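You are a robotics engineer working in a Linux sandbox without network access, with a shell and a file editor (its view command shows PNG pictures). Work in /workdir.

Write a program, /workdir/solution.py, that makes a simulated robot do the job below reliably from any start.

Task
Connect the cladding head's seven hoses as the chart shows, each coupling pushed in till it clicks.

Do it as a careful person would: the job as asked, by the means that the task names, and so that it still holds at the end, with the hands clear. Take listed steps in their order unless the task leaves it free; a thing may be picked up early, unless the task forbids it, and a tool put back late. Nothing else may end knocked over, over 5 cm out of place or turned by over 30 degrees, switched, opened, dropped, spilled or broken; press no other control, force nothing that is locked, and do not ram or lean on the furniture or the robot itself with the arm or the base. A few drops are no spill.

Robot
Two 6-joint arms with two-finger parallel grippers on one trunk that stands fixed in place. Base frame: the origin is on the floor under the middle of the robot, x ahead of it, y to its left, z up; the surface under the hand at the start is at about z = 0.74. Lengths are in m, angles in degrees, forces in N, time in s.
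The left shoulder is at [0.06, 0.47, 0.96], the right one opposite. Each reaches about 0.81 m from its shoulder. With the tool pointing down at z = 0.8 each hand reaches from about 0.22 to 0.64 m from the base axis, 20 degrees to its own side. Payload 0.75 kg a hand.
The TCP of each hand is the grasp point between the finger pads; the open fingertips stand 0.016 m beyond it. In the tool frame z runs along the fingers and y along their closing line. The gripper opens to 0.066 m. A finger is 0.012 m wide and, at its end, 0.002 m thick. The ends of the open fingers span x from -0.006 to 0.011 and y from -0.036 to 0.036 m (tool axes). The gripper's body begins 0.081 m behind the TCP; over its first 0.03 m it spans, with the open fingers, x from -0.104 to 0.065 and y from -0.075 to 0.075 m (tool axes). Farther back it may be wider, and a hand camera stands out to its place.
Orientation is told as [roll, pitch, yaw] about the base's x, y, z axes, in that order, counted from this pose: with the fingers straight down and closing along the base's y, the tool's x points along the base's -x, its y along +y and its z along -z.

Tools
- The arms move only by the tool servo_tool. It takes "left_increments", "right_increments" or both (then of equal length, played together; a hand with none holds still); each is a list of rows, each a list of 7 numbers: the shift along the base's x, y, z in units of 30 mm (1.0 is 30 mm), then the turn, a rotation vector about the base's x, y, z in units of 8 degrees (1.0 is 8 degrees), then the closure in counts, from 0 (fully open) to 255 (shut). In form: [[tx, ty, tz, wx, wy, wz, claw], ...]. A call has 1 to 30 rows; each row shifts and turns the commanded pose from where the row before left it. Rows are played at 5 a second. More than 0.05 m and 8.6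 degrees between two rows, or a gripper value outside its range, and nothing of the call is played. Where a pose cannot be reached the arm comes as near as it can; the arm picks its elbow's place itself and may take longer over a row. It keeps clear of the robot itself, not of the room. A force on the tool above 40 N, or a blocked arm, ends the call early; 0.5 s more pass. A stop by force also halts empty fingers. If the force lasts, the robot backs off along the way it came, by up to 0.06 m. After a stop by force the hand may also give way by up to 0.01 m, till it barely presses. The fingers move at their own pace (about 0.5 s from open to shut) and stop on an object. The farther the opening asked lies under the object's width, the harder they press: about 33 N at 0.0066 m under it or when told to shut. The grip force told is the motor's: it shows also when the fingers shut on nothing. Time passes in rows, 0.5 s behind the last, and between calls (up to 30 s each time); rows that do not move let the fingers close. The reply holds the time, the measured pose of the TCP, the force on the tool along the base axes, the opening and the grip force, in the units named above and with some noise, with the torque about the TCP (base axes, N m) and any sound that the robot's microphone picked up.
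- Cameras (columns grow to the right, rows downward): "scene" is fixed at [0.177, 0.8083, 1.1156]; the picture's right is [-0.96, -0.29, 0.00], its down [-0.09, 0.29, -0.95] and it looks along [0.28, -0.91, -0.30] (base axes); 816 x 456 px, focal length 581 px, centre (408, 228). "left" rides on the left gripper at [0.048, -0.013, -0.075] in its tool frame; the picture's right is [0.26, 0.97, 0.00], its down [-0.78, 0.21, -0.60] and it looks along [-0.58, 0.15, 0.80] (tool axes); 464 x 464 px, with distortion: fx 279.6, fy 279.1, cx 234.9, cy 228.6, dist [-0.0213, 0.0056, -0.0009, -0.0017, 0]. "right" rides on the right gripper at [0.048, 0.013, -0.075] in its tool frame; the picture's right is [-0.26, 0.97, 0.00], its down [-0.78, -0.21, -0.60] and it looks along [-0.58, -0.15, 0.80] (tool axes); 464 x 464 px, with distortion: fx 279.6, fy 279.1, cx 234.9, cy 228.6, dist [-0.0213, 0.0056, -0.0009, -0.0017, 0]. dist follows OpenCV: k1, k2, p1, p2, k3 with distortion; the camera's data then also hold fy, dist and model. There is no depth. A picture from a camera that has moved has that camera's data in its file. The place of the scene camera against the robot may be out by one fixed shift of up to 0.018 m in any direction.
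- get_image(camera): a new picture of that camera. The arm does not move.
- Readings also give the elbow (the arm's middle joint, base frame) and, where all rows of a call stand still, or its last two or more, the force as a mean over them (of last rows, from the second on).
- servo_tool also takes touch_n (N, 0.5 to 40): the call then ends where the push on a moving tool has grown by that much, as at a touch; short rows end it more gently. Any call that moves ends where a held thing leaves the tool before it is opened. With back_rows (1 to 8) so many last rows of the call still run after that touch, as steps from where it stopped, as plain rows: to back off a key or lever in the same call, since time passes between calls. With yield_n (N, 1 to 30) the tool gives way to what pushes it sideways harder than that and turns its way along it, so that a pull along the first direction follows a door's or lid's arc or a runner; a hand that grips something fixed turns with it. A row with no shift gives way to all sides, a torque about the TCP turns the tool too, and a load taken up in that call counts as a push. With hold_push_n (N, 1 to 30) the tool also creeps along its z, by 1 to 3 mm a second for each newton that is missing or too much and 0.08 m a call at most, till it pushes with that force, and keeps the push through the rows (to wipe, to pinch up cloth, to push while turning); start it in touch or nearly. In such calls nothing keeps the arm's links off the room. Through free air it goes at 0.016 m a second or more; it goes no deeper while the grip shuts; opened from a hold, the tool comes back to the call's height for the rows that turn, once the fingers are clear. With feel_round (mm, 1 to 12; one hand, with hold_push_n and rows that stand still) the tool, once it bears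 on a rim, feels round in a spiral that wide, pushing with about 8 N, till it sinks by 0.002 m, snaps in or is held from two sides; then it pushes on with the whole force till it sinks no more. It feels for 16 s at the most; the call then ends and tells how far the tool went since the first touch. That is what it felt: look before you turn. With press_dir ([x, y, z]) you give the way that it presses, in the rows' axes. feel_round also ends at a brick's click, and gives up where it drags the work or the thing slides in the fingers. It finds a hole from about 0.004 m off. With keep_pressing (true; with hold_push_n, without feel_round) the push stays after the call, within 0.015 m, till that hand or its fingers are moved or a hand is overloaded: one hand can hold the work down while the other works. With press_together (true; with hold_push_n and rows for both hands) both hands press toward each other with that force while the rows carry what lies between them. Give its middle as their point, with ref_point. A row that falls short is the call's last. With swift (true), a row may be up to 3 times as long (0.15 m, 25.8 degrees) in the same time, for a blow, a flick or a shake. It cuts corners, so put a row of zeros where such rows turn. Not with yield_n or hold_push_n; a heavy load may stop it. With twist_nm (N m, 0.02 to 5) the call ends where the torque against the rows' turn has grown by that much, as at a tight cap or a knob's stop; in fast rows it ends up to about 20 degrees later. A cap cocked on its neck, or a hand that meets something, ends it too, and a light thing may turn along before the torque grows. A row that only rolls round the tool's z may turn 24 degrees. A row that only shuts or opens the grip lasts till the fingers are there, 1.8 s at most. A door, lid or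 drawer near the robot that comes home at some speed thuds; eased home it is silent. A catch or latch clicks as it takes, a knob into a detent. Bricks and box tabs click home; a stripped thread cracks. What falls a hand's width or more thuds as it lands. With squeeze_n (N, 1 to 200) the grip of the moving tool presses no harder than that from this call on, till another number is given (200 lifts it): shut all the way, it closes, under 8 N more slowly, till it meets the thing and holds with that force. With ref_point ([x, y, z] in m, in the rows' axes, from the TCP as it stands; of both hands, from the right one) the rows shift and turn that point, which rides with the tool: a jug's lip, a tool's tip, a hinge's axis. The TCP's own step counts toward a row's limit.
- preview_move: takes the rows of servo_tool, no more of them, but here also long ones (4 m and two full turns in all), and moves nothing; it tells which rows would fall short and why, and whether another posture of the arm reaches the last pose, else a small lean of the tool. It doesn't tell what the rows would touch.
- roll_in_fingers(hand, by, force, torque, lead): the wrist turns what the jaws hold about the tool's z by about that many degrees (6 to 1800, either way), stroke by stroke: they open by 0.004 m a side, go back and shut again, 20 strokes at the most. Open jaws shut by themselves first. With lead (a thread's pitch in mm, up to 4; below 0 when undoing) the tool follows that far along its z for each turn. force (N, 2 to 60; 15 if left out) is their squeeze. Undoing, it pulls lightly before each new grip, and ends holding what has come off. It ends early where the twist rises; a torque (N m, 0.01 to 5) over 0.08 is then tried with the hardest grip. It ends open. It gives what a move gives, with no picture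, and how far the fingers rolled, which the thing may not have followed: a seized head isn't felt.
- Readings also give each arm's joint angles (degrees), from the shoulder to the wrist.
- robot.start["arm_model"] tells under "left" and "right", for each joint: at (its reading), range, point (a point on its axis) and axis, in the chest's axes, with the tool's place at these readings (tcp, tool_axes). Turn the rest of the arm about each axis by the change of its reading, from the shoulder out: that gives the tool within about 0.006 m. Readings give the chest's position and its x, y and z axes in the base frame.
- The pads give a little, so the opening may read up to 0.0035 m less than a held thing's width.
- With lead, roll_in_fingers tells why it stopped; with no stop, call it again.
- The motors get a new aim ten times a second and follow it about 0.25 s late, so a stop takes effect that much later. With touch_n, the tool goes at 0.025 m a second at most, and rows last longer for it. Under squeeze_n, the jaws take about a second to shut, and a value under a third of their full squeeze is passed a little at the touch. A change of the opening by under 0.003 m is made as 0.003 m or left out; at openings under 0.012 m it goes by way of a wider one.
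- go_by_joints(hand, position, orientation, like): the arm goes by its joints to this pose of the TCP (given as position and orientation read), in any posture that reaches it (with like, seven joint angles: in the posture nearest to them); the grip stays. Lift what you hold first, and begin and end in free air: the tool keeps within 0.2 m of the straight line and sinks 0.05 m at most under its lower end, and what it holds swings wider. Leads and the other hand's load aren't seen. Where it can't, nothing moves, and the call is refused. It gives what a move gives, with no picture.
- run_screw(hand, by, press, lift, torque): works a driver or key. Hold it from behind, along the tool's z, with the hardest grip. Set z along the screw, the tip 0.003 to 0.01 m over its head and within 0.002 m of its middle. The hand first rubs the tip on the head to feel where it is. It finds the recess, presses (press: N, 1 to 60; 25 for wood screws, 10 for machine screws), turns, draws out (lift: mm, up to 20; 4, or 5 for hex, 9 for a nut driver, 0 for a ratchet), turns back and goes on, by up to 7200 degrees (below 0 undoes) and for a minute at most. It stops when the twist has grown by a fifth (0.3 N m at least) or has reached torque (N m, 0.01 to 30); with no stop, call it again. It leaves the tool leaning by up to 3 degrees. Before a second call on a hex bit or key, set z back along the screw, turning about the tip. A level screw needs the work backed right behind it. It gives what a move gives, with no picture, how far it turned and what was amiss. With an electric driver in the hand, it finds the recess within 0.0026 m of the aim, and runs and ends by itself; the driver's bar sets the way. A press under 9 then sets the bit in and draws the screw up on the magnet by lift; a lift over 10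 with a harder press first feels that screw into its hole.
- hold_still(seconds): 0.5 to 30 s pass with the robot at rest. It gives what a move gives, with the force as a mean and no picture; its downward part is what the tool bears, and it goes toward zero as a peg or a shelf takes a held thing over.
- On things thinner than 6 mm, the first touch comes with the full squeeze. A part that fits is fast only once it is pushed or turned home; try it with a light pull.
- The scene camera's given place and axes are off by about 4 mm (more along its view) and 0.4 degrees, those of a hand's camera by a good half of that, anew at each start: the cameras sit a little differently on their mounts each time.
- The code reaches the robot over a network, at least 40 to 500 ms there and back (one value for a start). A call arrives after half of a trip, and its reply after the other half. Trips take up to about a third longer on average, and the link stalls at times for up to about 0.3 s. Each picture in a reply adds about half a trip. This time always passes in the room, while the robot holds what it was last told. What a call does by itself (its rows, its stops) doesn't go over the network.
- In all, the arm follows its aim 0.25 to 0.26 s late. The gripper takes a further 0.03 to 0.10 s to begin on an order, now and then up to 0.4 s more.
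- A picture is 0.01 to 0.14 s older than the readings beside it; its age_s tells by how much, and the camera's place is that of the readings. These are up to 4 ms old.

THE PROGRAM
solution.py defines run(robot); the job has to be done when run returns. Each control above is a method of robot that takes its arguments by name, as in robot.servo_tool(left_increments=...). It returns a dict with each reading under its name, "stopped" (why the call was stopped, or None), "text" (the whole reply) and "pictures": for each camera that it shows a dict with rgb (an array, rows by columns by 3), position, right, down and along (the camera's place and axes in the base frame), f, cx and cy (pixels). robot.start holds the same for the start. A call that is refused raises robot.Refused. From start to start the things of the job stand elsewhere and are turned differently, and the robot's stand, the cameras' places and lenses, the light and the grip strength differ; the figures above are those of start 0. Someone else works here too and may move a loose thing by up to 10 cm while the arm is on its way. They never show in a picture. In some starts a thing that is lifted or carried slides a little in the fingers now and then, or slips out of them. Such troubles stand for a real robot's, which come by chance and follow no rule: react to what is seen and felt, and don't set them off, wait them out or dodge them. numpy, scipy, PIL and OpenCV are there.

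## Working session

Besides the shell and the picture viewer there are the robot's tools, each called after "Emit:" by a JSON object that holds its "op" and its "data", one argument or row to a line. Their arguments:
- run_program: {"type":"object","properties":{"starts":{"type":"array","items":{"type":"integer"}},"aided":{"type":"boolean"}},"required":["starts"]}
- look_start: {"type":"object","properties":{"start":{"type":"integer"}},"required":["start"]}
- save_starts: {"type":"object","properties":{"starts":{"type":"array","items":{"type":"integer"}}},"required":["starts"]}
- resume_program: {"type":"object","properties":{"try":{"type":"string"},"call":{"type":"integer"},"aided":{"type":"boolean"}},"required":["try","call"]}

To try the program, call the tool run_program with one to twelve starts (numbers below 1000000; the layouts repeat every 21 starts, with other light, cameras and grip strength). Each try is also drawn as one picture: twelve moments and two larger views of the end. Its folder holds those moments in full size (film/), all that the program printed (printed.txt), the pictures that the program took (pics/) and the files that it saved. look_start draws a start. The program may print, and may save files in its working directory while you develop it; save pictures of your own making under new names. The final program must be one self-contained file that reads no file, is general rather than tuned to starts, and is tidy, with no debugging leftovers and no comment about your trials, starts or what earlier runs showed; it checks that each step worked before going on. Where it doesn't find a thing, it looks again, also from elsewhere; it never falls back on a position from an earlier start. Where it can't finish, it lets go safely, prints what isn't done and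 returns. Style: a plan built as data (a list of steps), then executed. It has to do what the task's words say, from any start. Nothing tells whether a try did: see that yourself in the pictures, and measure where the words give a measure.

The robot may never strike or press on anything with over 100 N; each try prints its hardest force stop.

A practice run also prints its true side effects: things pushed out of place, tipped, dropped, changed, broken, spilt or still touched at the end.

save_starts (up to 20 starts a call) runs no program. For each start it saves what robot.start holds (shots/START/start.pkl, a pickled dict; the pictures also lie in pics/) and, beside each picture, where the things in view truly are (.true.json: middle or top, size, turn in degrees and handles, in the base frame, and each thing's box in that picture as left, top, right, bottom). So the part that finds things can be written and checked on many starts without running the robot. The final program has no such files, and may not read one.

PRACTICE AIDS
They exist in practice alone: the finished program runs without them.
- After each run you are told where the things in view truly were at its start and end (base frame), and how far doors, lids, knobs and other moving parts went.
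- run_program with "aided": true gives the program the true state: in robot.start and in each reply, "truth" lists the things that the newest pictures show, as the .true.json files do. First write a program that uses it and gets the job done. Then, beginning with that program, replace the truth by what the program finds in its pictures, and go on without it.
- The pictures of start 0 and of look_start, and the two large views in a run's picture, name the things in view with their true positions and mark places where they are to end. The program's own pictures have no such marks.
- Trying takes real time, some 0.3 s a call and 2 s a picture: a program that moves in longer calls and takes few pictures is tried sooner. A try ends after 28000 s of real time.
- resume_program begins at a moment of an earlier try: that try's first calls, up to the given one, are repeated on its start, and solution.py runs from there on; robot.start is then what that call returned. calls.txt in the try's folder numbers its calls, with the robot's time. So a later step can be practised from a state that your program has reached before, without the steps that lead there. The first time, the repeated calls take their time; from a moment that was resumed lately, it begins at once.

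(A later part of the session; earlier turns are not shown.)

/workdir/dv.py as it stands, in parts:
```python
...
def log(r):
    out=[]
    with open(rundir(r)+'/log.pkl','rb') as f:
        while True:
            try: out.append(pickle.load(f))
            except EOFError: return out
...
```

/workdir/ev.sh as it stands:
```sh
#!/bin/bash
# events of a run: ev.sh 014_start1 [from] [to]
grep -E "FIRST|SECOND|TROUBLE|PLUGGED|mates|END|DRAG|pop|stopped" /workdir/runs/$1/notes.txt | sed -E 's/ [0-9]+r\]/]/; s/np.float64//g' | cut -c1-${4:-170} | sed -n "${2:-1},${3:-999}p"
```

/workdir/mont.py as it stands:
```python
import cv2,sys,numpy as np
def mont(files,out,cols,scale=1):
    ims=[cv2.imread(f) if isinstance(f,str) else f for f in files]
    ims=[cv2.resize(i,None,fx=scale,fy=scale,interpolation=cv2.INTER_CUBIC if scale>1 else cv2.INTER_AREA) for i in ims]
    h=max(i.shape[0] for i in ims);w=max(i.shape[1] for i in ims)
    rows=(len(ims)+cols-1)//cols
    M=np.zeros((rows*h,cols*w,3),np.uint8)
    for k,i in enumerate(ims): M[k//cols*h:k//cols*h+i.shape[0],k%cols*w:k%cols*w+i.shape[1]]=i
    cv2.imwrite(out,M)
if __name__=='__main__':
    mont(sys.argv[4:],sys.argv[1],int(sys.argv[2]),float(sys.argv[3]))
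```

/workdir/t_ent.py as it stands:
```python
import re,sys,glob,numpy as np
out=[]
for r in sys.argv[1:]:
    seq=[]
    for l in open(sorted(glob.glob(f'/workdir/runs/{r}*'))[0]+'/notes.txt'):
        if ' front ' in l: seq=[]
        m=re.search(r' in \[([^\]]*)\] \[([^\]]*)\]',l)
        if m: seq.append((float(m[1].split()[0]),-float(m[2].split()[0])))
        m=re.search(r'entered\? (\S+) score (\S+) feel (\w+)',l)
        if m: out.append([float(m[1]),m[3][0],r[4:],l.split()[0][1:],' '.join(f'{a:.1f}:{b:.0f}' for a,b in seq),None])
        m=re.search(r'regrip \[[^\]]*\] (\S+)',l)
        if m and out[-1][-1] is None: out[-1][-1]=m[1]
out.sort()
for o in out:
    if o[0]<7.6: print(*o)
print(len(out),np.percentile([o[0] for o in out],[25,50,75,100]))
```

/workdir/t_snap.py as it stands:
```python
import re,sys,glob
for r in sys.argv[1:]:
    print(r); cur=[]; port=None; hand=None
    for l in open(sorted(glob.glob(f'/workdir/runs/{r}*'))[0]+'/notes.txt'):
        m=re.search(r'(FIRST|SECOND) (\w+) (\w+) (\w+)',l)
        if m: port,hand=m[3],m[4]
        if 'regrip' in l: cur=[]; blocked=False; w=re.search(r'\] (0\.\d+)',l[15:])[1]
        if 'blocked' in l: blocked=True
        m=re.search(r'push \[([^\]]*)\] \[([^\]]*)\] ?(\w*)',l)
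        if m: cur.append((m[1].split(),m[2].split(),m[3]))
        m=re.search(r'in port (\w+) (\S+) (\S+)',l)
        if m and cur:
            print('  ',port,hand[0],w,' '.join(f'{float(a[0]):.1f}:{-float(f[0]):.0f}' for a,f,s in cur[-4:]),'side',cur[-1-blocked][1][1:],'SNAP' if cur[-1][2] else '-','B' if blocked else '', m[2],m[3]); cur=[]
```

View /workdir/start0/pics/000_scene.png

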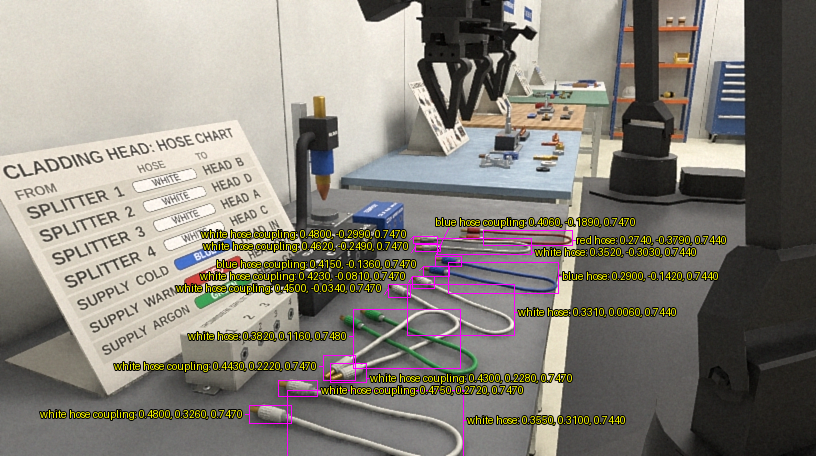

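```bash
cd /workdir && for s in 20 15 2; do echo == $s; ./ev.sh 014_start$s 1 70 150; done
```

```text
== 20
[41 52s] FIRST green GAS right side -1 curl -1 giver left cost 9.9 at [0.5045 0.163  0.7468] of 2
[68 86s] FIRST green GAS right side -1 curl -1 giver right cost 4.3 at [ 0.3759 -0.0928  0.7468] of 2
[112 131s] PLUGGED GAS
[123 141s] mates [([0.287, -0.277, 0.747], (2.7), (2.7))] 1
[123 141s] SECOND green ARGON right giver right cost 0.4 at [ 0.2873 -0.2767  0.7472] -91 dy -0.197
[168 187s] PLUGGED ARGON
[179 198s] FIRST white D left side 1 curl 1 giver left cost 1.7 at [0.4971 0.2497 0.7467] of 8
[219 242s]    >> stopped in row 1 (left hand): the arm was blocked; the commanded pose is now the measured one ['stopped in row 1 (left hand): the arm
[232 253s]    >> stopped in row 1 (left hand): the arm was blocked; the commanded pose is now the measured one ['heard: snap', 'stopped in row 1 (left
[236 256s] PLUGGED D
[247 266s] mates [([0.29, 0.257, 0.747], (20.7), (2.6)), ([0.528, 0.072, 0.747], (31.9), (7.4))] 7
[247 266s] SECOND white 2 left giver left cost 0.1 at [0.2903 0.2566 0.7467] 103 dy 0.182
[291 313s] PLUGGED 2
[302 324s] FIRST white B left side 1 curl 1 giver left cost 0.8 at [0.4199 0.3636 0.7464] of 6
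[344 371s]    >> stopped in row 1 (left hand): the arm was blocked (hand on something outside); the commanded pose is now the measured one ['heard: sn
[348 374s] PLUGGED B
[359 384s] mates [([0.293, 0.335, 0.747], (20.1), (8.0)), ([0.529, 0.014, 0.746], (36.0), (19.0))] 5
[359 384s] SECOND white 1 left giver left cost 0.1 at [0.2927 0.3348 0.7467] 104 dy 0.185
[405 432s] PLUGGED 1
[416 443s] FIRST white 4 left side -1 curl -1 giver left cost 2.1 at [0.5284 0.0723 0.747 ] of 4
[426 457s] TROUBLE the fingers missed the coupling's body
[439 470s] FIRST white C left side 1 curl 1 giver left cost 3.2 at [0.5338 0.0117 0.7468] of 4
[526 558s]    >> stopped in row 5 (left hand): it sank and bears again, or is held from two sides; the commanded pose is now the measured one ['the le
[539 570s]    >> stopped in row 1 (left hand): the arm was blocked; the commanded pose is now the measured one ['stopped in row 1 (left hand): the arm
[554 582s]    >> stopped in row 1 (left hand): the arm was blocked (hand on something outside); the commanded pose is now the measured one ['stopped i
[557 584s] PLUGGED C
[568 594s] mates [([0.298, 0.279, 0.747], (13.6), (3.0)), ([0.521, -0.209, 0.747], 80.0, 40.0)] 3
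[568 594s] SECOND white 4 left giver left cost 0.1 at [0.2975 0.2793 0.7467] 101 dy 0.167
[613 642s] PLUGGED 4
[624 652s] FIRST white 3 left side -1 curl -1 giver right cost 8.5 at [ 0.5296 -0.1546  0.7467] of 2
[651 684s] FIRST white 3 left side -1 curl -1 giver left cost 0.3 at [0.3649 0.0754 0.7465] of 2
[696 729s] PLUGGED 3
[707 739s] mates [([0.296, 0.118, 0.747], (13.0), (13.0))] 1
[707 739s] SECOND white A left giver left cost 0.1 at [0.2964 0.1178 0.747 ] -100 dy -0.161
[750 784s] PLUGGED A
[761 794s] FIRST blue IN right side -1 curl -1 giver right cost 4.2 at [ 0.4623 -0.038   0.7467] of 1
[799 836s]    >> stopped in row 1 (right hand): the arm was blocked; the commanded pose is now the measured one ['stopped in row 1 (right hand): the a
[812 848s]    >> stopped in row 1 (right hand): the arm was blocked (hand on something outside); the commanded pose is now the measured one ['stopped 
[824 860s]    >> stopped in row 1 (right hand): the arm was blocked; the commanded pose is now the measured one ['stopped in row 1 (right hand): the a
[836 870s]    >> stopped in row 1 (right hand): the arm was blocked; the commanded pose is now the measured one ['stopped in row 1 (right hand): the a
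[840 874s] TROUBLE the coupling did not click
[852 885s] FIRST blue COLD right side 1 curl 1 giver right cost 4.7 at [ 0.3146 -0.2037  0.747 ] of 1
[865 906s]    >> stopped in row 24 (right hand): the held thing left the tool; the commanded pose is now the measured one ['heard: thud, thud', 'stopp
[865 906s] TROUBLE stopped in row 24 (right hand): the held thing left the tool; the commanded pose is now the measured one
[891 926s] FIRST blue COLD right side 1 curl 1 giver right cost 5.9 at [ 0.4888 -0.1391  0.747 ] of 1
[909 952s] TROUBLE the coupling has shifted too far in the fingers
[938 977s] FIRST blue COLD right side 1 curl 1 giver right cost 5.7 at [ 0.4512 -0.1662  0.7465] of 1
[956 1002s] TROUBLE the coupling has shifted too far in the fingers
[985 1027s] FIRST blue COLD right side 1 curl 1 giver right cost 5.3 at [ 0.4423 -0.156   0.7464] of 1
[1003 1052s] TROUBLE the coupling has shifted too far in the fingers
[1032 1078s] FIRST blue COLD right side 1 curl 1 giver right cost 5.3 at [ 0.4421 -0.1569  0.7465] of 1
[1050 1103s] TROUBLE the coupling has shifted too far in the fingers
[1079 1129s] FIRST blue COLD right side 1 curl 1 giver right cost 5.8 at [ 0.443  -0.1597  0.7465] of 1
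[1097 1154s] TROUBLE the coupling has shifted too far in the fingers
[1126 1181s] FIRST blue COLD right side 1 curl 1 giver right cost 5.0 at [ 0.4509 -0.1573  0.7472] of 1
[1144 1206s] TROUBLE the coupling has shifted too far in the fingers
[1173 1232s] FIRST blue COLD right side 1 curl 1 giver right cost 5.9 at [ 0.4474 -0.1581  0.7475] of 1
[1191 1258s] TROUBLE the coupling has shifted too far in the fingers
[1220 1283s] FIRST blue COLD right side 1 curl 1 giver right cost 5.0 at [ 0.4424 -0.161   0.7472] of 1
[1238 1309s] TROUBLE the coupling has shifted too far in the fingers
[1253 1323s] FIRST red OUT right side -1 curl -1 giver right cost 3.3 at [ 0.4527 -0.278   0.747 ] of 2
[1292 1367s]    >> stopped in row 1 (right hand): the arm was blocked; the commanded pose is now the measured one ['stopped in row 1 (right hand): the
[1305 1379s]    >> stopped in row 1 (right hand): the arm was blocked; the commanded pose is now the measured one ['stopped in row 1 (right hand): the
[1317 1390s]    >> stopped in row 1 (right hand): the arm was blocked; the commanded pose is now the measured one ['stopped in row 1 (right hand): the
[1330 1402s]    >> stopped in row 1 (right hand): the arm was blocked; the commanded pose is now the measured one ['stopped in row 1 (right hand): the
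[1334 1405s] TROUBLE the coupling did not click
[1345 1415s] FIRST red WARM right side 1 curl 1 giver right cost 3.6 at [ 0.2772 -0.2336  0.7469] of 1
[1358 1436s]    >> stopped in row 25 (right hand): the held thing left the tool; the commanded pose is now the measured one ['heard: thud', 'stopped i
[1358 1436s] TROUBLE stopped in row 25 (right hand): the held thing left the tool; the commanded pose is now the measured one
[1384 1457s] FIRST red WARM right side 1 curl 1 giver right cost 7.2 at [ 0.4829 -0.1499  0.7468] of 1
== 15
[41 52s] FIRST green GAS right side -1 curl -1 giver left cost 9.1 at [0.4705 0.1208 0.7466] of 2
[68 83s] FIRST green GAS right side -1 curl -1 giver right cost 1.1 at [ 0.3917 -0.0269  0.7465] of 2
[110 126s] PLUGGED GAS
[121 136s] mates [([0.268, -0.262, 0.747], (3.7), (3.7))] 1
[121 136s] SECOND green ARGON right giver right cost 0.3 at [ 0.2679 -0.2616  0.747 ] -103 dy -0.124
[164 179s] PLUGGED ARGON
[175 190s] FIRST white 2 left side -1 curl -1 giver left cost 3.1 at [0.5098 0.2645 0.7466] of 8
[186 204s]    >> stopped in row 3 (left hand): the held thing left the tool; the commanded pose is now the measured one ['stopped in row 3 (left hand)
[186 204s] TROUBLE the coupling slipped out of the fingers
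[199 216s] FIRST white 2 left side -1 curl -1 giver left cost 3.1 at [0.5051 0.2629 0.7467] of 8
[244 265s] PLUGGED 2
[255 275s] mates [([0.314, 0.066, 0.747], (43.0), (8.1)), ([0.387, 0.265, 0.747], (74.9), 40.0)] 6
[255 275s] SECOND white D left giver left cost 3.7 at [0.3143 0.0664 0.7468] -93 dy -0.192
[267 291s]    >> stopped in row 3 (left hand): the held thing left the tool; the commanded pose is now the measured one ['stopped in row 3 (left hand)
[267 291s] TROUBLE the coupling slipped out of the fingers
[294 314s] mates [([0.323, 0.071, 0.747], (30.2), (7.1)), ([0.385, 0.264, 0.747], (92.5), 40.0)] 7
[294 314s] SECOND white D left giver left cost 3.1 at [0.3226 0.0712 0.7469] -90 dy -0.187
[333 358s]    >> stopped in row 1 (left hand): the arm was blocked (hand on something outside); the commanded pose is now the measured one ['stopped i
[346 369s]    >> stopped in row 1 (left hand): the arm was blocked; the commanded pose is now the measured one ['stopped in row 1 (left hand): the arm
[362 382s] PLUGGED D
[373 392s] FIRST white 1 left side -1 curl -1 giver left cost 1.7 at [0.4463 0.0054 0.7468] of 6
[418 440s] PLUGGED 1
[429 451s] mates [([0.339, 0.103, 0.747], (29.7), (9.3)), ([0.386, 0.264, 0.747], (87.8), 40.0)] 5
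[429 451s] SECOND white B left giver left cost 1.3 at [0.3391 0.1034 0.7469] -89 dy -0.193
[469 492s]    >> stopped in row 1 (left hand): the arm was blocked (hand on something outside); the commanded pose is now the measured one ['stopped i
[472 495s] PLUGGED B
[483 505s] FIRST white C left side 1 curl 1 giver left cost 2.8 at [0.3864 0.2647 0.7468] of 4
[523 548s]    >> stopped in row 1 (left hand): the arm was blocked (hand on something outside); the commanded pose is now the measured one ['stopped i
[536 559s]    >> stopped in row 1 (left hand): the arm was blocked; the commanded pose is now the measured one ['stopped in row 1 (left hand): the arm
[549 571s]    >> stopped in row 1 (left hand): the arm was blocked; the commanded pose is now the measured one ['heard: snap', 'stopped in row 1 (left
[553 574s] PLUGGED C
[564 584s] mates [([0.283, 0.245, 0.747], (13.0), (2.8)), ([0.443, -0.181, 0.746], 80.0, 40.0)] 3
[564 584s] SECOND white 4 left giver left cost 0.1 at [0.2828 0.2448 0.7468] 105 dy 0.191
[608 630s] PLUGGED 4
[619 640s] FIRST white 3 left side -1 curl -1 giver right cost 8.8 at [ 0.4431 -0.1809  0.7466] of 2
[646 671s] FIRST white 3 left side -1 curl -1 giver left cost 0.8 at [0.3677 0.0713 0.7467] of 2
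[691 715s] PLUGGED 3
[702 725s] mates [([0.283, 0.038, 0.747], (3.3), (3.3))] 1
[702 725s] SECOND white A left giver left cost 0.2 at [0.2835 0.0383 0.7467] -104 dy -0.183
[746 770s] PLUGGED A
[757 780s] FIRST blue IN right side -1 curl -1 giver right cost 4.0 at [0.5027 0.0097 0.7467] of 2
[795 819s]    >> stopped in row 1 (right hand): the arm was blocked (hand on something outside); the commanded pose is now the measured one ['heard: s
[799 822s] PLUGGED IN
[810 831s] mates [([0.303, -0.258, 0.747], (8.2), (8.2))] 1
[810 831s] SECOND blue COLD right giver right cost 0.2 at [ 0.3029 -0.2582  0.7468] -100 dy -0.197
[856 876s] PLUGGED COLD
[867 887s] FIRST red WARM right side 1 curl 1 giver right cost 2.5 at [ 0.5468 -0.33    0.7466] of 2
[912 933s] PLUGGED WARM
[923 943s] mates [([0.301, -0.061, 0.747], (23.6), (3.6)), ([0.433, -0.266, 0.747], 60.0, 40.0)] 2
[923 943s] SECOND red OUT right giver right cost 1.1 at [ 0.3012 -0.0613  0.747 ] 98 dy 0.167
[963 983s]    >> stopped in row 1 (right hand): the arm was blocked; the commanded pose is now the measured one ['stopped in row 1 (right hand): the a
[966 986s] PLUGGED OUT
[978 999s] END
== 2
[41 50s] FIRST green GAS left side -1 curl -1 giver left cost 8.0 at [0.4696 0.1962 0.7464] of 2
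[80 94s]    >> stopped in row 1 (left hand): the arm was blocked; the commanded pose is now the measured one ['stopped in row 1 (left hand): the arm w
[93 105s]    >> stopped in row 1 (left hand): the arm was blocked; the commanded pose is now the measured one ['stopped in row 1 (left hand): the arm 
[105 116s]    >> stopped in row 1 (left hand): the arm was blocked (hand on something outside); the commanded pose is now the measured one ['heard: sn
[109 119s] PLUGGED GAS
[120 129s] mates [([0.256, -0.084, 0.747], (6.4), (6.4))] 1
[120 129s] SECOND green ARGON right giver right cost 1.8 at [ 0.256  -0.0843  0.747 ] -118 dy -0.051
[176 197s]    >> stopped in row 5 (right hand): it sank and bears again, or is held from two sides; the commanded pose is now the measured one ['the r
[191 211s] PLUGGED ARGON
[202 221s] FIRST white 2 left side -1 curl -1 giver left cost 0.6 at [0.5269 0.1119 0.7468] of 8
[247 268s] PLUGGED 2
[258 278s] mates [([0.423, 0.358, 0.747], (43.4), (15.7)), ([0.327, 0.172, 0.747], (53.5), (2.5))] 7
[258 278s] SECOND white D left giver left cost 1.1 at [0.4228 0.358  0.7473] 22 dy -0.029
[318 334s] PLUGGED D
[329 344s] FIRST white B left side 1 curl 1 giver left cost 0.2 at [0.3205 0.1634 0.7466] of 6
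[347 372s] TROUBLE the coupling has shifted too far in the fingers
[362 388s] FIRST white B left side 1 curl 1 giver left cost 0.2 at [0.4641 0.4453 0.7465] of 6
[426 450s] PLUGGED B
[437 461s] mates [([0.441, 0.159, 0.747], (43.7), (23.3)), ([0.293, 0.394, 0.747], (50.7), (3.8))] 5
[437 461s] SECOND white 1 left giver left cost 3.4 at [0.4406 0.159  0.7473] -19 dy -0.009
[500 520s] PLUGGED 1
[511 531s] FIRST white 4 left side -1 curl -1 giver left cost 0.2 at [0.3603 0.365  0.747 ] of 4
[529 558s] TROUBLE the coupling has shifted too far in the fingers
[544 575s] FIRST white 4 left side -1 curl -1 giver left cost 1.4 at [0.4372 0.2768 0.7475] of 4
[547 582s] TROUBLE the coupling is no longer where it lay
[572 603s] FIRST white 4 left side -1 curl -1 giver left cost 1.1 at [0.43   0.2653 0.7475] of 5
[575 611s] TROUBLE the coupling is no longer where it lay
[600 631s] FIRST white 4 left side -1 curl -1 giver left cost 1.1 at [0.43   0.2652 0.7475] of 5
[603 639s] TROUBLE the coupling is no longer where it lay
[628 659s] FIRST white 4 left side -1 curl -1 giver left cost 1.1 at [0.4303 0.265  0.7474] of 5
[631 667s] TROUBLE the coupling is no longer where it lay
[656 687s] FIRST white 4 left side -1 curl -1 giver left cost 1.5 at [0.43   0.2653 0.7475] of 5
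[659 695s] TROUBLE the coupling is no longer where it lay
[684 715s] FIRST white 4 left side -1 curl -1 giver left cost 1.4 at [0.4304 0.2654 0.7476] of 5
[687 723s] TROUBLE the coupling is no longer where it lay
[712 744s] FIRST white 4 left side -1 curl -1 giver left cost 1.0 at [0.4306 0.2648 0.7472] of 5
[715 752s] TROUBLE the coupling is no longer where it lay
[740 772s] FIRST white 4 left side -1 curl -1 giver left cost 1.5 at [0.4303 0.2646 0.7473] of 5
[743 780s] TROUBLE the coupling is no longer where it lay
[768 801s] FIRST white 4 left side -1 curl -1 giver left cost 1.1 at [0.4299 0.2646 0.7474] of 5
[771 809s] TROUBLE the coupling is no longer where it lay
[782 820s] FIRST white 3 left side -1 curl -1 giver left cost 1.3 at [0.437  0.2763 0.7475] of 5
[785 827s] TROUBLE the coupling is no longer where it lay
[796 839s] FIRST white 3 left side -1 curl -1 giver left cost 1.4 at [0.4373 0.2768 0.7475] of 4
[799 846s] TROUBLE the coupling is no longer where it lay
[824 867s] FIRST white 3 left side -1 curl -1 giver left cost 1.4 at [0.4306 0.265  0.7475] of 5
[827 875s] TROUBLE the coupling is no longer where it lay
[852 896s] FIRST white 3 left side -1 curl -1 giver left cost 1.6 at [0.43   0.2649 0.7475] of 5
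[855 904s] TROUBLE the coupling is no longer where it lay
[880 924s] FIRST white 3 left side -1 curl -1 giver left cost 1.6 at [0.4302 0.2646 0.7475] of 5
[883 932s] TROUBLE the coupling is no longer where it lay
[908 952s] FIRST white 3 left side -1 curl -1 giver left cost 1.5 at [0.4307 0.2648 0.7472] of 5
[911 961s] TROUBLE the coupling is no longer where it lay
[936 981s] FIRST white 3 left side -1 curl -1 giver left cost 1.5 at [0.4303 0.2654 0.7475] of 5
[939 989s] TROUBLE the coupling is no longer where it lay
[964 1010s] FIRST white 3 left side -1 curl -1 giver left cost 1.4 at [0.4301 0.2654 0.7475] of 5
[967 1018s] TROUBLE the coupling is no longer where it lay
[992 1038s] FIRST white 3 left side -1 curl -1 giver left cost 1.1 at [0.4299 0.2651 0.7475] of 5
[995 1046s] TROUBLE the coupling is no longer where it lay
[1020 1066s] FIRST white 3 left side -1 curl -1 giver left cost 1.5 at [0.4301 0.2649 0.7476] of 5
[1023 1074s] TROUBLE the coupling is no longer where it lay
[1034 1084s] FIRST blue COLD right side 1 curl 1 giver right cost 6.2 at [ 0.4557 -0.0192  0.7467] of 2
[1076 1127s]    >> stopped in row 1 (right hand): the arm was blocked; the commanded pose is now the measured one ['heard: snap', 'stopped in row 1 (r
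[1080 1131s] PLUGGED COLD
[1091 1140s] mates [([0.247, 0.093, 0.747], (3.0), (3.0))] 1
[1091 1140s] SECOND blue IN left giver left cost 2.8 at [0.2465 0.0925 0.7465] 115 dy 0.182
[1136 1186s] PLUGGED IN
[1147 1197s] FIRST red OUT right side -1 curl -1 giver right cost 5.7 at [ 0.5426 -0.2194  0.7467] of 2
[1186 1239s]    >> stopped in row 1 (right hand): the arm was blocked; the commanded pose is now the measured one ['stopped in row 1 (right hand): the
[1199 1250s]    >> stopped in row 1 (right hand): the arm was blocked; the commanded pose is now the measured one ['stopped in row 1 (right hand): the
```

```bash
cd /workdir && ls runs/014_start20 runs/014_start20/film | head -40; sed -n 1,45p runs/014_start20/notes.txt | cut -c1-170; python3 -c "
from dv import *
L=log('014_start20')
import collections
print(collections.Counter(l[1] for l in L))
print([l[3] for l in L if l[1]=='servo_tool'][50])
"
```

```text
runs/014_start20:
cal.pkl
calls.txt
film
film.png
log.pkl
notes.txt
pics
printed.txt
solution.py
v

runs/014_start20/film:
00_0s.png
01_51s.png
02_97s.png
03_190s.png
04_296s.png
05_456s.png
06_622s.png
07_766s.png
08_948s.png
09_1296s.png
10_1593s.png
11_1877s.png
[30 37s 44r] gauge 14 [6, 6] seen 14 holes 41 bad [0.2886 0.5848 1.0152] row [0.5398 0.3748 0.0101] ['B', 'D', 'A', 'C']
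[41 52s 56r] SURVEY [32, 34, 36, 37, 39, 41]
[41 52s 57r] FIRST green GAS right side -1 curl -1 giver left cost 9.9 at [0.5045 0.163  0.7468] of 2
[45 58s 61r] take left green [0.5046 0.1627 0.7463] -8 slope -0.02 score 0.89 Grasp(hold=0.03, left=np.float64(0.015), right=np.float64(0.015), cost=np.float64(0.0))
[49 62s 64r]    down [ 1.1 -0.6  1.5] [-1.2  0.6  1.1]
[51 63s 65r]    held 0.0126 [-27.7   0.5  21.5] [-0.964  0.009  0.266] 0.65
[68 86s 107r] SURVEY [59, 61, 63, 64, 66, 68]
[68 86s 109r] FIRST green GAS right side -1 curl -1 giver right cost 4.3 at [ 0.3759 -0.0928  0.7468] of 2
[72 90s 117r] take right green [ 0.3748 -0.0919  0.7438] -21 slope -0.19 score 0.84 Grasp(hold=0.033, left=np.float64(0.0088), right=np.float64(0.015), cost=np.float64(2.
[76 94s 125r]    down [-0.4 -0.1  0.1] [-1.4 -1.2  4.1]
[78 95s 128r]    held 0.0126 [-33.5  -0.3  19.1] [-0.965 -0.034  0.259] 0.64
[85 107s 154r]    line GAS 0.028 moved [-0.2  0.  -0.1] -0.7 score 0.33 hole [-0.2  0.1 -0.3]
[88 109s 159r]    line GAS 0.013 moved [-0.1  0.  -0. ] -0.1 score 0.34 hole [-0.2 -0.1 -0.4]
[91 112s 163r]    front [-1.7  0.4  0.3] [-3.8 -1.9 -0.3]
[93 114s 166r]       in [ 3.7 -1.1 -0.3] [-3.9 -2.  -0.5]
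[94 114s 168r]       in [ 5.1 -0.3 -0. ] [-6.6 -3.3  1.7]
[95 115s 169r]       in [ 6.1 -0.5 -0.1] [-8.8 -4.2  0.7]
[96 116s 170r]       in [ 9.8 -0.4 -0.5] [-13.3  -5.3   2.3]
[98 118s 173r]    entered? 9.4 score 0.13 feel False eased [-4.9 -4.1  2.3]
[103 123s 179r]    regrip [ 1.5 -0.3  2.1] 0.0043 [1.4 0.4 0.5]
[104 124s 180r]       push [ 1.3 -1.2  0.4] [-7.7 -2.2 -0.3] 
[105 125s 182r]       push [ 2.9 -0.4  1.7] [-15.6  -3.6  -0.2] 
[106 126s 184r]       push [4.  1.8 0.9] [-15.7  -1.2   1. ] 
[107 126s 185r]       push [5.  1.7 0.1] [-22.2  -4.1   0.5] 
[108 127s 187r]    >> None ['heard: snap']
[108 127s 187r]       push [ 9.4 -1.   0.6] [-22.   -0.2  -1.1] snap
[109 128s 189r]    eased [ 6.6 -0.7  0.3] [-1.7 -0.7 -2. ]
[111 129s 191r]       in port GAS 13.5 0.24
[112 131s 192r] PLUGGED GAS
[123 141s 199r] SURVEY [114, 116, 118, 119, 121, 123]
[123 141s 200r] mates [([0.287, -0.277, 0.747], np.float64(2.7), np.float64(2.7))] 1
[123 141s 200r] SECOND green ARGON right giver right cost 0.4 at [ 0.2873 -0.2767  0.7472] -91 dy -0.197
[128 150s 206r] take right green [ 0.288  -0.2753  0.754 ] -91 slope 0.09 score 0.83 Grasp(hold=0.03, left=np.float64(0.015), right=np.float64(0.015), cost=np.float64(0.0
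[132 154s 208r]    down [-0.2  0.1  0.6] [0.3 0.3 1. ]
[134 155s 211r]    held 0.0126 [-28.    1.2  19.2] [-0.967  0.001  0.256] 0.52
[140 164s 226r]    line ARGON 0.028 moved [ 0.3 -0.1 -1.1] -1.4 score 0.61 hole [-0.2  0.1 -0.3]
[143 166s 229r]    line ARGON 0.013 moved [-0.3 -0.   0.3] 0.5 score 0.6 hole [-0.1  0.3 -0.2]
[146 168s 233r]    front [-1.2  0.9 -0.4] [-2.2 -0.8  0.1]
[148 170s 236r]       in [1.7 0.3 0.1] [-8.3 -3.1  4.2]
[149 171s 237r]       in [ 4.7  0.1 -0.4] [-7.2 -1.2  1.5]
[150 171s 238r]       in [ 6.8  0.4 -0. ] [-8.6 -1.7  1.3]
[151 172s 239r]       in [7.9 0.4 0.2] [-11.4  -3.    2.8]
[152 173s 240r]       in [ 9.2  0.6 -0.4] [-16.7  -2.7   5. ]
[154 174s 242r]    entered? 8.6 score 0.36 feel False eased [-2.6 -1.  -0.1]
[159 179s 246r]    regrip [-0.5 -0.  -0.1] 0.0046 [0.7 0.8 0.1]
Counter({'servo_tool': 1271, 'get_image': 505})
{'stopped': None, 'text': "clock: 106.1\nleft_position: [0.3376, 0.4095, 0.9823]\nleft_orientation: [-0.2, 17.8, -4.5]\nleft_force: [1.0, 0.3, -0.4]\nleft_wrist_torque: [-0.01, 0.01, 0.0]\nleft_gripper_width: 0.0656\nleft_gripper_force: 0.0\nleft_joint angles: [10.7, -0.3, 0.0, 107.3, 2.2, 90.8, 5.9]\nleft_elbow: [0.1168, 0.4591, 1.26]\nright_position: [0.4717, -0.0701, 0.7859]\nright_orientation: [13.5, -13.6, -2.2]\nright_force: [-2.2, -2.5, 0.3]\nright_wrist_torque: [0.06, -0.07, 0.01]\nright_gripper_width: 0.0126\nright_gripper_force: 28.8\nright_joint angles: [44.3, 44.6, 0.0, 76.9, -0.4, 39.5, 45.0]\nright_elbow: [0.2411, -0.2929, 1.1322]\nright joints allow a turn about the tool's z of: [130.0, -220.0]\nchest position: [-0.0002, 0.0001, 0.9601]\nchest axes: [[1.0, 0.0, 0.0], [0.0, 1.0, 0.0], [0.0, 0.0, 1.0]]", 'clock': 106.1, 'left_position': [0.3376, 0.4095, 0.9823], 'left_orientation': [-0.2, 17.8, -4.5], 'left_force':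 [1.0, 0.3, -0.4], 'left_wrist_torque': [-0.01, 0.01, 0.0], 'left_gripper_width': 0.0656, 'left_gripper_force': 0.0, 'left_joint angles': [10.7, -0.3, 0.0, 107.3, 2.2, 90.8, 5.9], 'left_elbow': [0.1168, 0.4591, 1.26], 'right_position': [0.4717, -0.0701, 0.7859], 'right_orientation': [13.5, -13.6, -2.2], 'right_force': [-2.2, -2.5, 0.3], 'right_wrist_torque': [0.06, -0.07, 0.01], 'right_gripper_width': 0.0126, 'right_gripper_force': 28.8, 'right_joint angles': [44.3, 44.6, 0.0, 76.9, -0.4, 39.5, 45.0], 'right_elbow': [0.2411, -0.2929, 1.1322], "right joints allow a turn about the tool's z of": [130.0, -220.0], 'chest position': [-0.0002, 0.0001, 0.9601], 'chest axes': [[1.0, 0.0, 0.0], [0.0, 1.0, 0.0], [0.0, 0.0, 1.0]]}
```

```bash
cd /workdir && python3 t_ent.py 014_start1 014_start15 014_start2 014_start20 | cut -c1-150; python3 t_snap.py 014_start15 014_start2 | cut -c1-130
```

```text
-2.6 F start2 466 -2.9:10 -2.9:10 -2.7:16 None
-0.9 F start1 113 -0.9:5 -0.8:7 -0.9:9 -0.7:14 None
-0.7 T start20 496  None
-0.0 F start2 149 0.4:12 None
0.1 F start20 467 0.3:10 None
0.2 F start2 164 0.2:12 None
0.3 F start2 285 0.8:12 None
0.4 F start1 286 0.4:10 None
0.7 F start20 482 0.4:10 None
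1.0 F start1 95 0.8:11 None
1.8 F start20 514 1.4:9 2.1:12 None
2.2 F start1 625 2.4:7 2.6:12 None
2.5 F start2 390 2.7:9 None
5.6 F start1 239 5.4:6 5.4:8 5.4:12 5.5:12 5.5:12 5.4:12 5.6:12 0.0
5.8 F start20 1414 6.1:4 5.9:9 6.1:14 0.0
6.2 F start2 1269 3.6:2 5.8:9 6.1:13 6.4:12 6.2:17 0.0
6.2 T start20 528  0.005
7.1 T start2 178  0.0044
7.4 T start1 126  0.0047
63 [6.2  8.5  8.85 9.9 ]
014_start15
   GAS r 0.0046 1.6:8 3.1:13 5.4:19 11.4:20 side ['1.5', '-0.5'] SNAP  14.0 0.26
   ARGON r 0.0042 2.4:13 4.9:18 5.5:21 9.8:21 side ['-1.8', '-0.1'] SNAP  10.6 0.45
   2 l 0.0046 3.7:18 5.1:20 6.0:22 10.4:22 side ['1.', '-1.2'] SNAP  9.4 0.33
   D l 0.0042 3.3:14 4.7:20 6.0:19 3.5:3 side ['1.7', '0.6'] - B 9.8 0.5
   D l 0.0042 1.8:14 3.7:22 3.9:24 0.9:4 side ['5.9', '-0.8'] - B 9.0 0.53
   D l 0.0042 1.0:4 2.3:16 3.6:20 9.6:19 side ['0.9', '-0.3'] SNAP  12.9 0.48
   1 l 0.0046 2.2:11 3.9:16 5.1:20 9.2:20 side ['2.1', '0.3'] SNAP  9.6 0.39
   B l 0.0042 2.8:14 3.9:20 4.6:26 9.1:22 side ['5.7', '-0.2'] SNAP B 13.0 0.44
   C l 0.0044 2.8:12 4.8:21 5.9:28 3.2:3 side ['6.8', '1.7'] - B 8.5 0.53
   C l 0.0048 2.6:16 4.0:22 4.7:22 1.6:4 side ['3.6', '-1.'] - B 8.4 0.52
   C l 0.0042 2.2:12 3.8:20 5.9:24 4.3:1 side ['2.6', '1.5'] SNAP B 11.4 0.47
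   4 l 0.0048 3.4:13 4.9:18 6.5:21 11.2:24 side ['2.7', '1.7'] SNAP  12.6 0.34
   3 l 0.0042 4.2:13 6.1:17 7.3:23 10.8:20 side ['1.7', '0.7'] SNAP  13.4 0.35
   A l 0.0042 2.4:13 5.0:20 5.6:22 10.5:25 side ['2.1', '-0.5'] SNAP  13.1 0.44
   IN r 0.0042 3.1:14 5.1:20 5.6:21 7.4:1 side ['-1.7', '0.1'] SNAP B 13.4 0.43
   COLD r 0.0046 4.8:18 6.0:21 10.0:23 12.1:27 side ['-2.1', '0.5'] SNAP  13.9 0.15
   WARM r 0.0044 3.5:16 5.0:18 6.1:21 9.5:23 side ['-2.1', '0.1'] SNAP  13.5 0.53
   OUT r 0.0046 4.2:17 6.6:17 7.1:26 11.7:26 side ['-4.8', '0.9'] SNAP B 13.7 0.4
014_start2
   GAS l 0.0045 1.5:4 3.1:12 4.7:22 3.7:5 side ['6.4', '0.1'] - B 9.9 0.3
   GAS l 0.0046 2.2:14 3.5:19 4.4:22 1.5:4 side ['5.', '1.1'] - B 10.0 0.3
   GAS l 0.0041 1.3:7 4.0:10 6.3:21 4.5:2 side ['3.7', '-0.7'] SNAP B 12.4 0.29
   ARGON r 0.0044 3.0:12 5.1:19 6.9:22 9.8:24 side ['-2.', '0.1'] SNAP  16.8 0.48
   2 l 0.0045 3.8:18 5.2:21 6.0:23 10.0:24 side ['1.5', '0.7'] SNAP  14.0 0.4
   D l 0.0042 3.6:20 4.2:23 5.6:24 10.5:29 side ['3.', '0.6'] SNAP  10.6 0.38
   B l 0.0046 3.6:20 4.7:19 5.5:22 9.2:27 side ['2.9', '-2.3'] SNAP  13.7 0.48
   1 l 0.0048 3.5:17 5.0:21 5.8:24 9.7:24 side ['-0.1', '1.3'] SNAP  12.9 0.47
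   COLD r 0.0042 3.8:20 5.6:24 9.2:27 6.7:4 side ['-3.7', '0.'] SNAP B 13.0 0.18
   IN l 0.0045 3.0:16 4.5:20 5.4:23 11.9:20 side ['-3.1', '-1.6'] SNAP  12.6 0.37
   OUT r 0.0049 1.3:10 2.7:17 3.7:20 1.5:5 side ['-5.4', '0.3'] - B 7.8 0.55
   OUT r 0.0049 2.0:14 3.6:21 4.5:21 1.3:5 side ['-3.6', '-3.1'] - B 8.1 0.54
   OUT r 0.0042 1.5:6 2.6:14 7.5:19 3.9:4 side ['-3.7', '0.3'] - B 9.4 0.52
   OUT r 0.0048 1.6:6 3.4:14 4.8:24 2.2:6 side ['-6.6', '1.2'] - B 10.2 0.53
```

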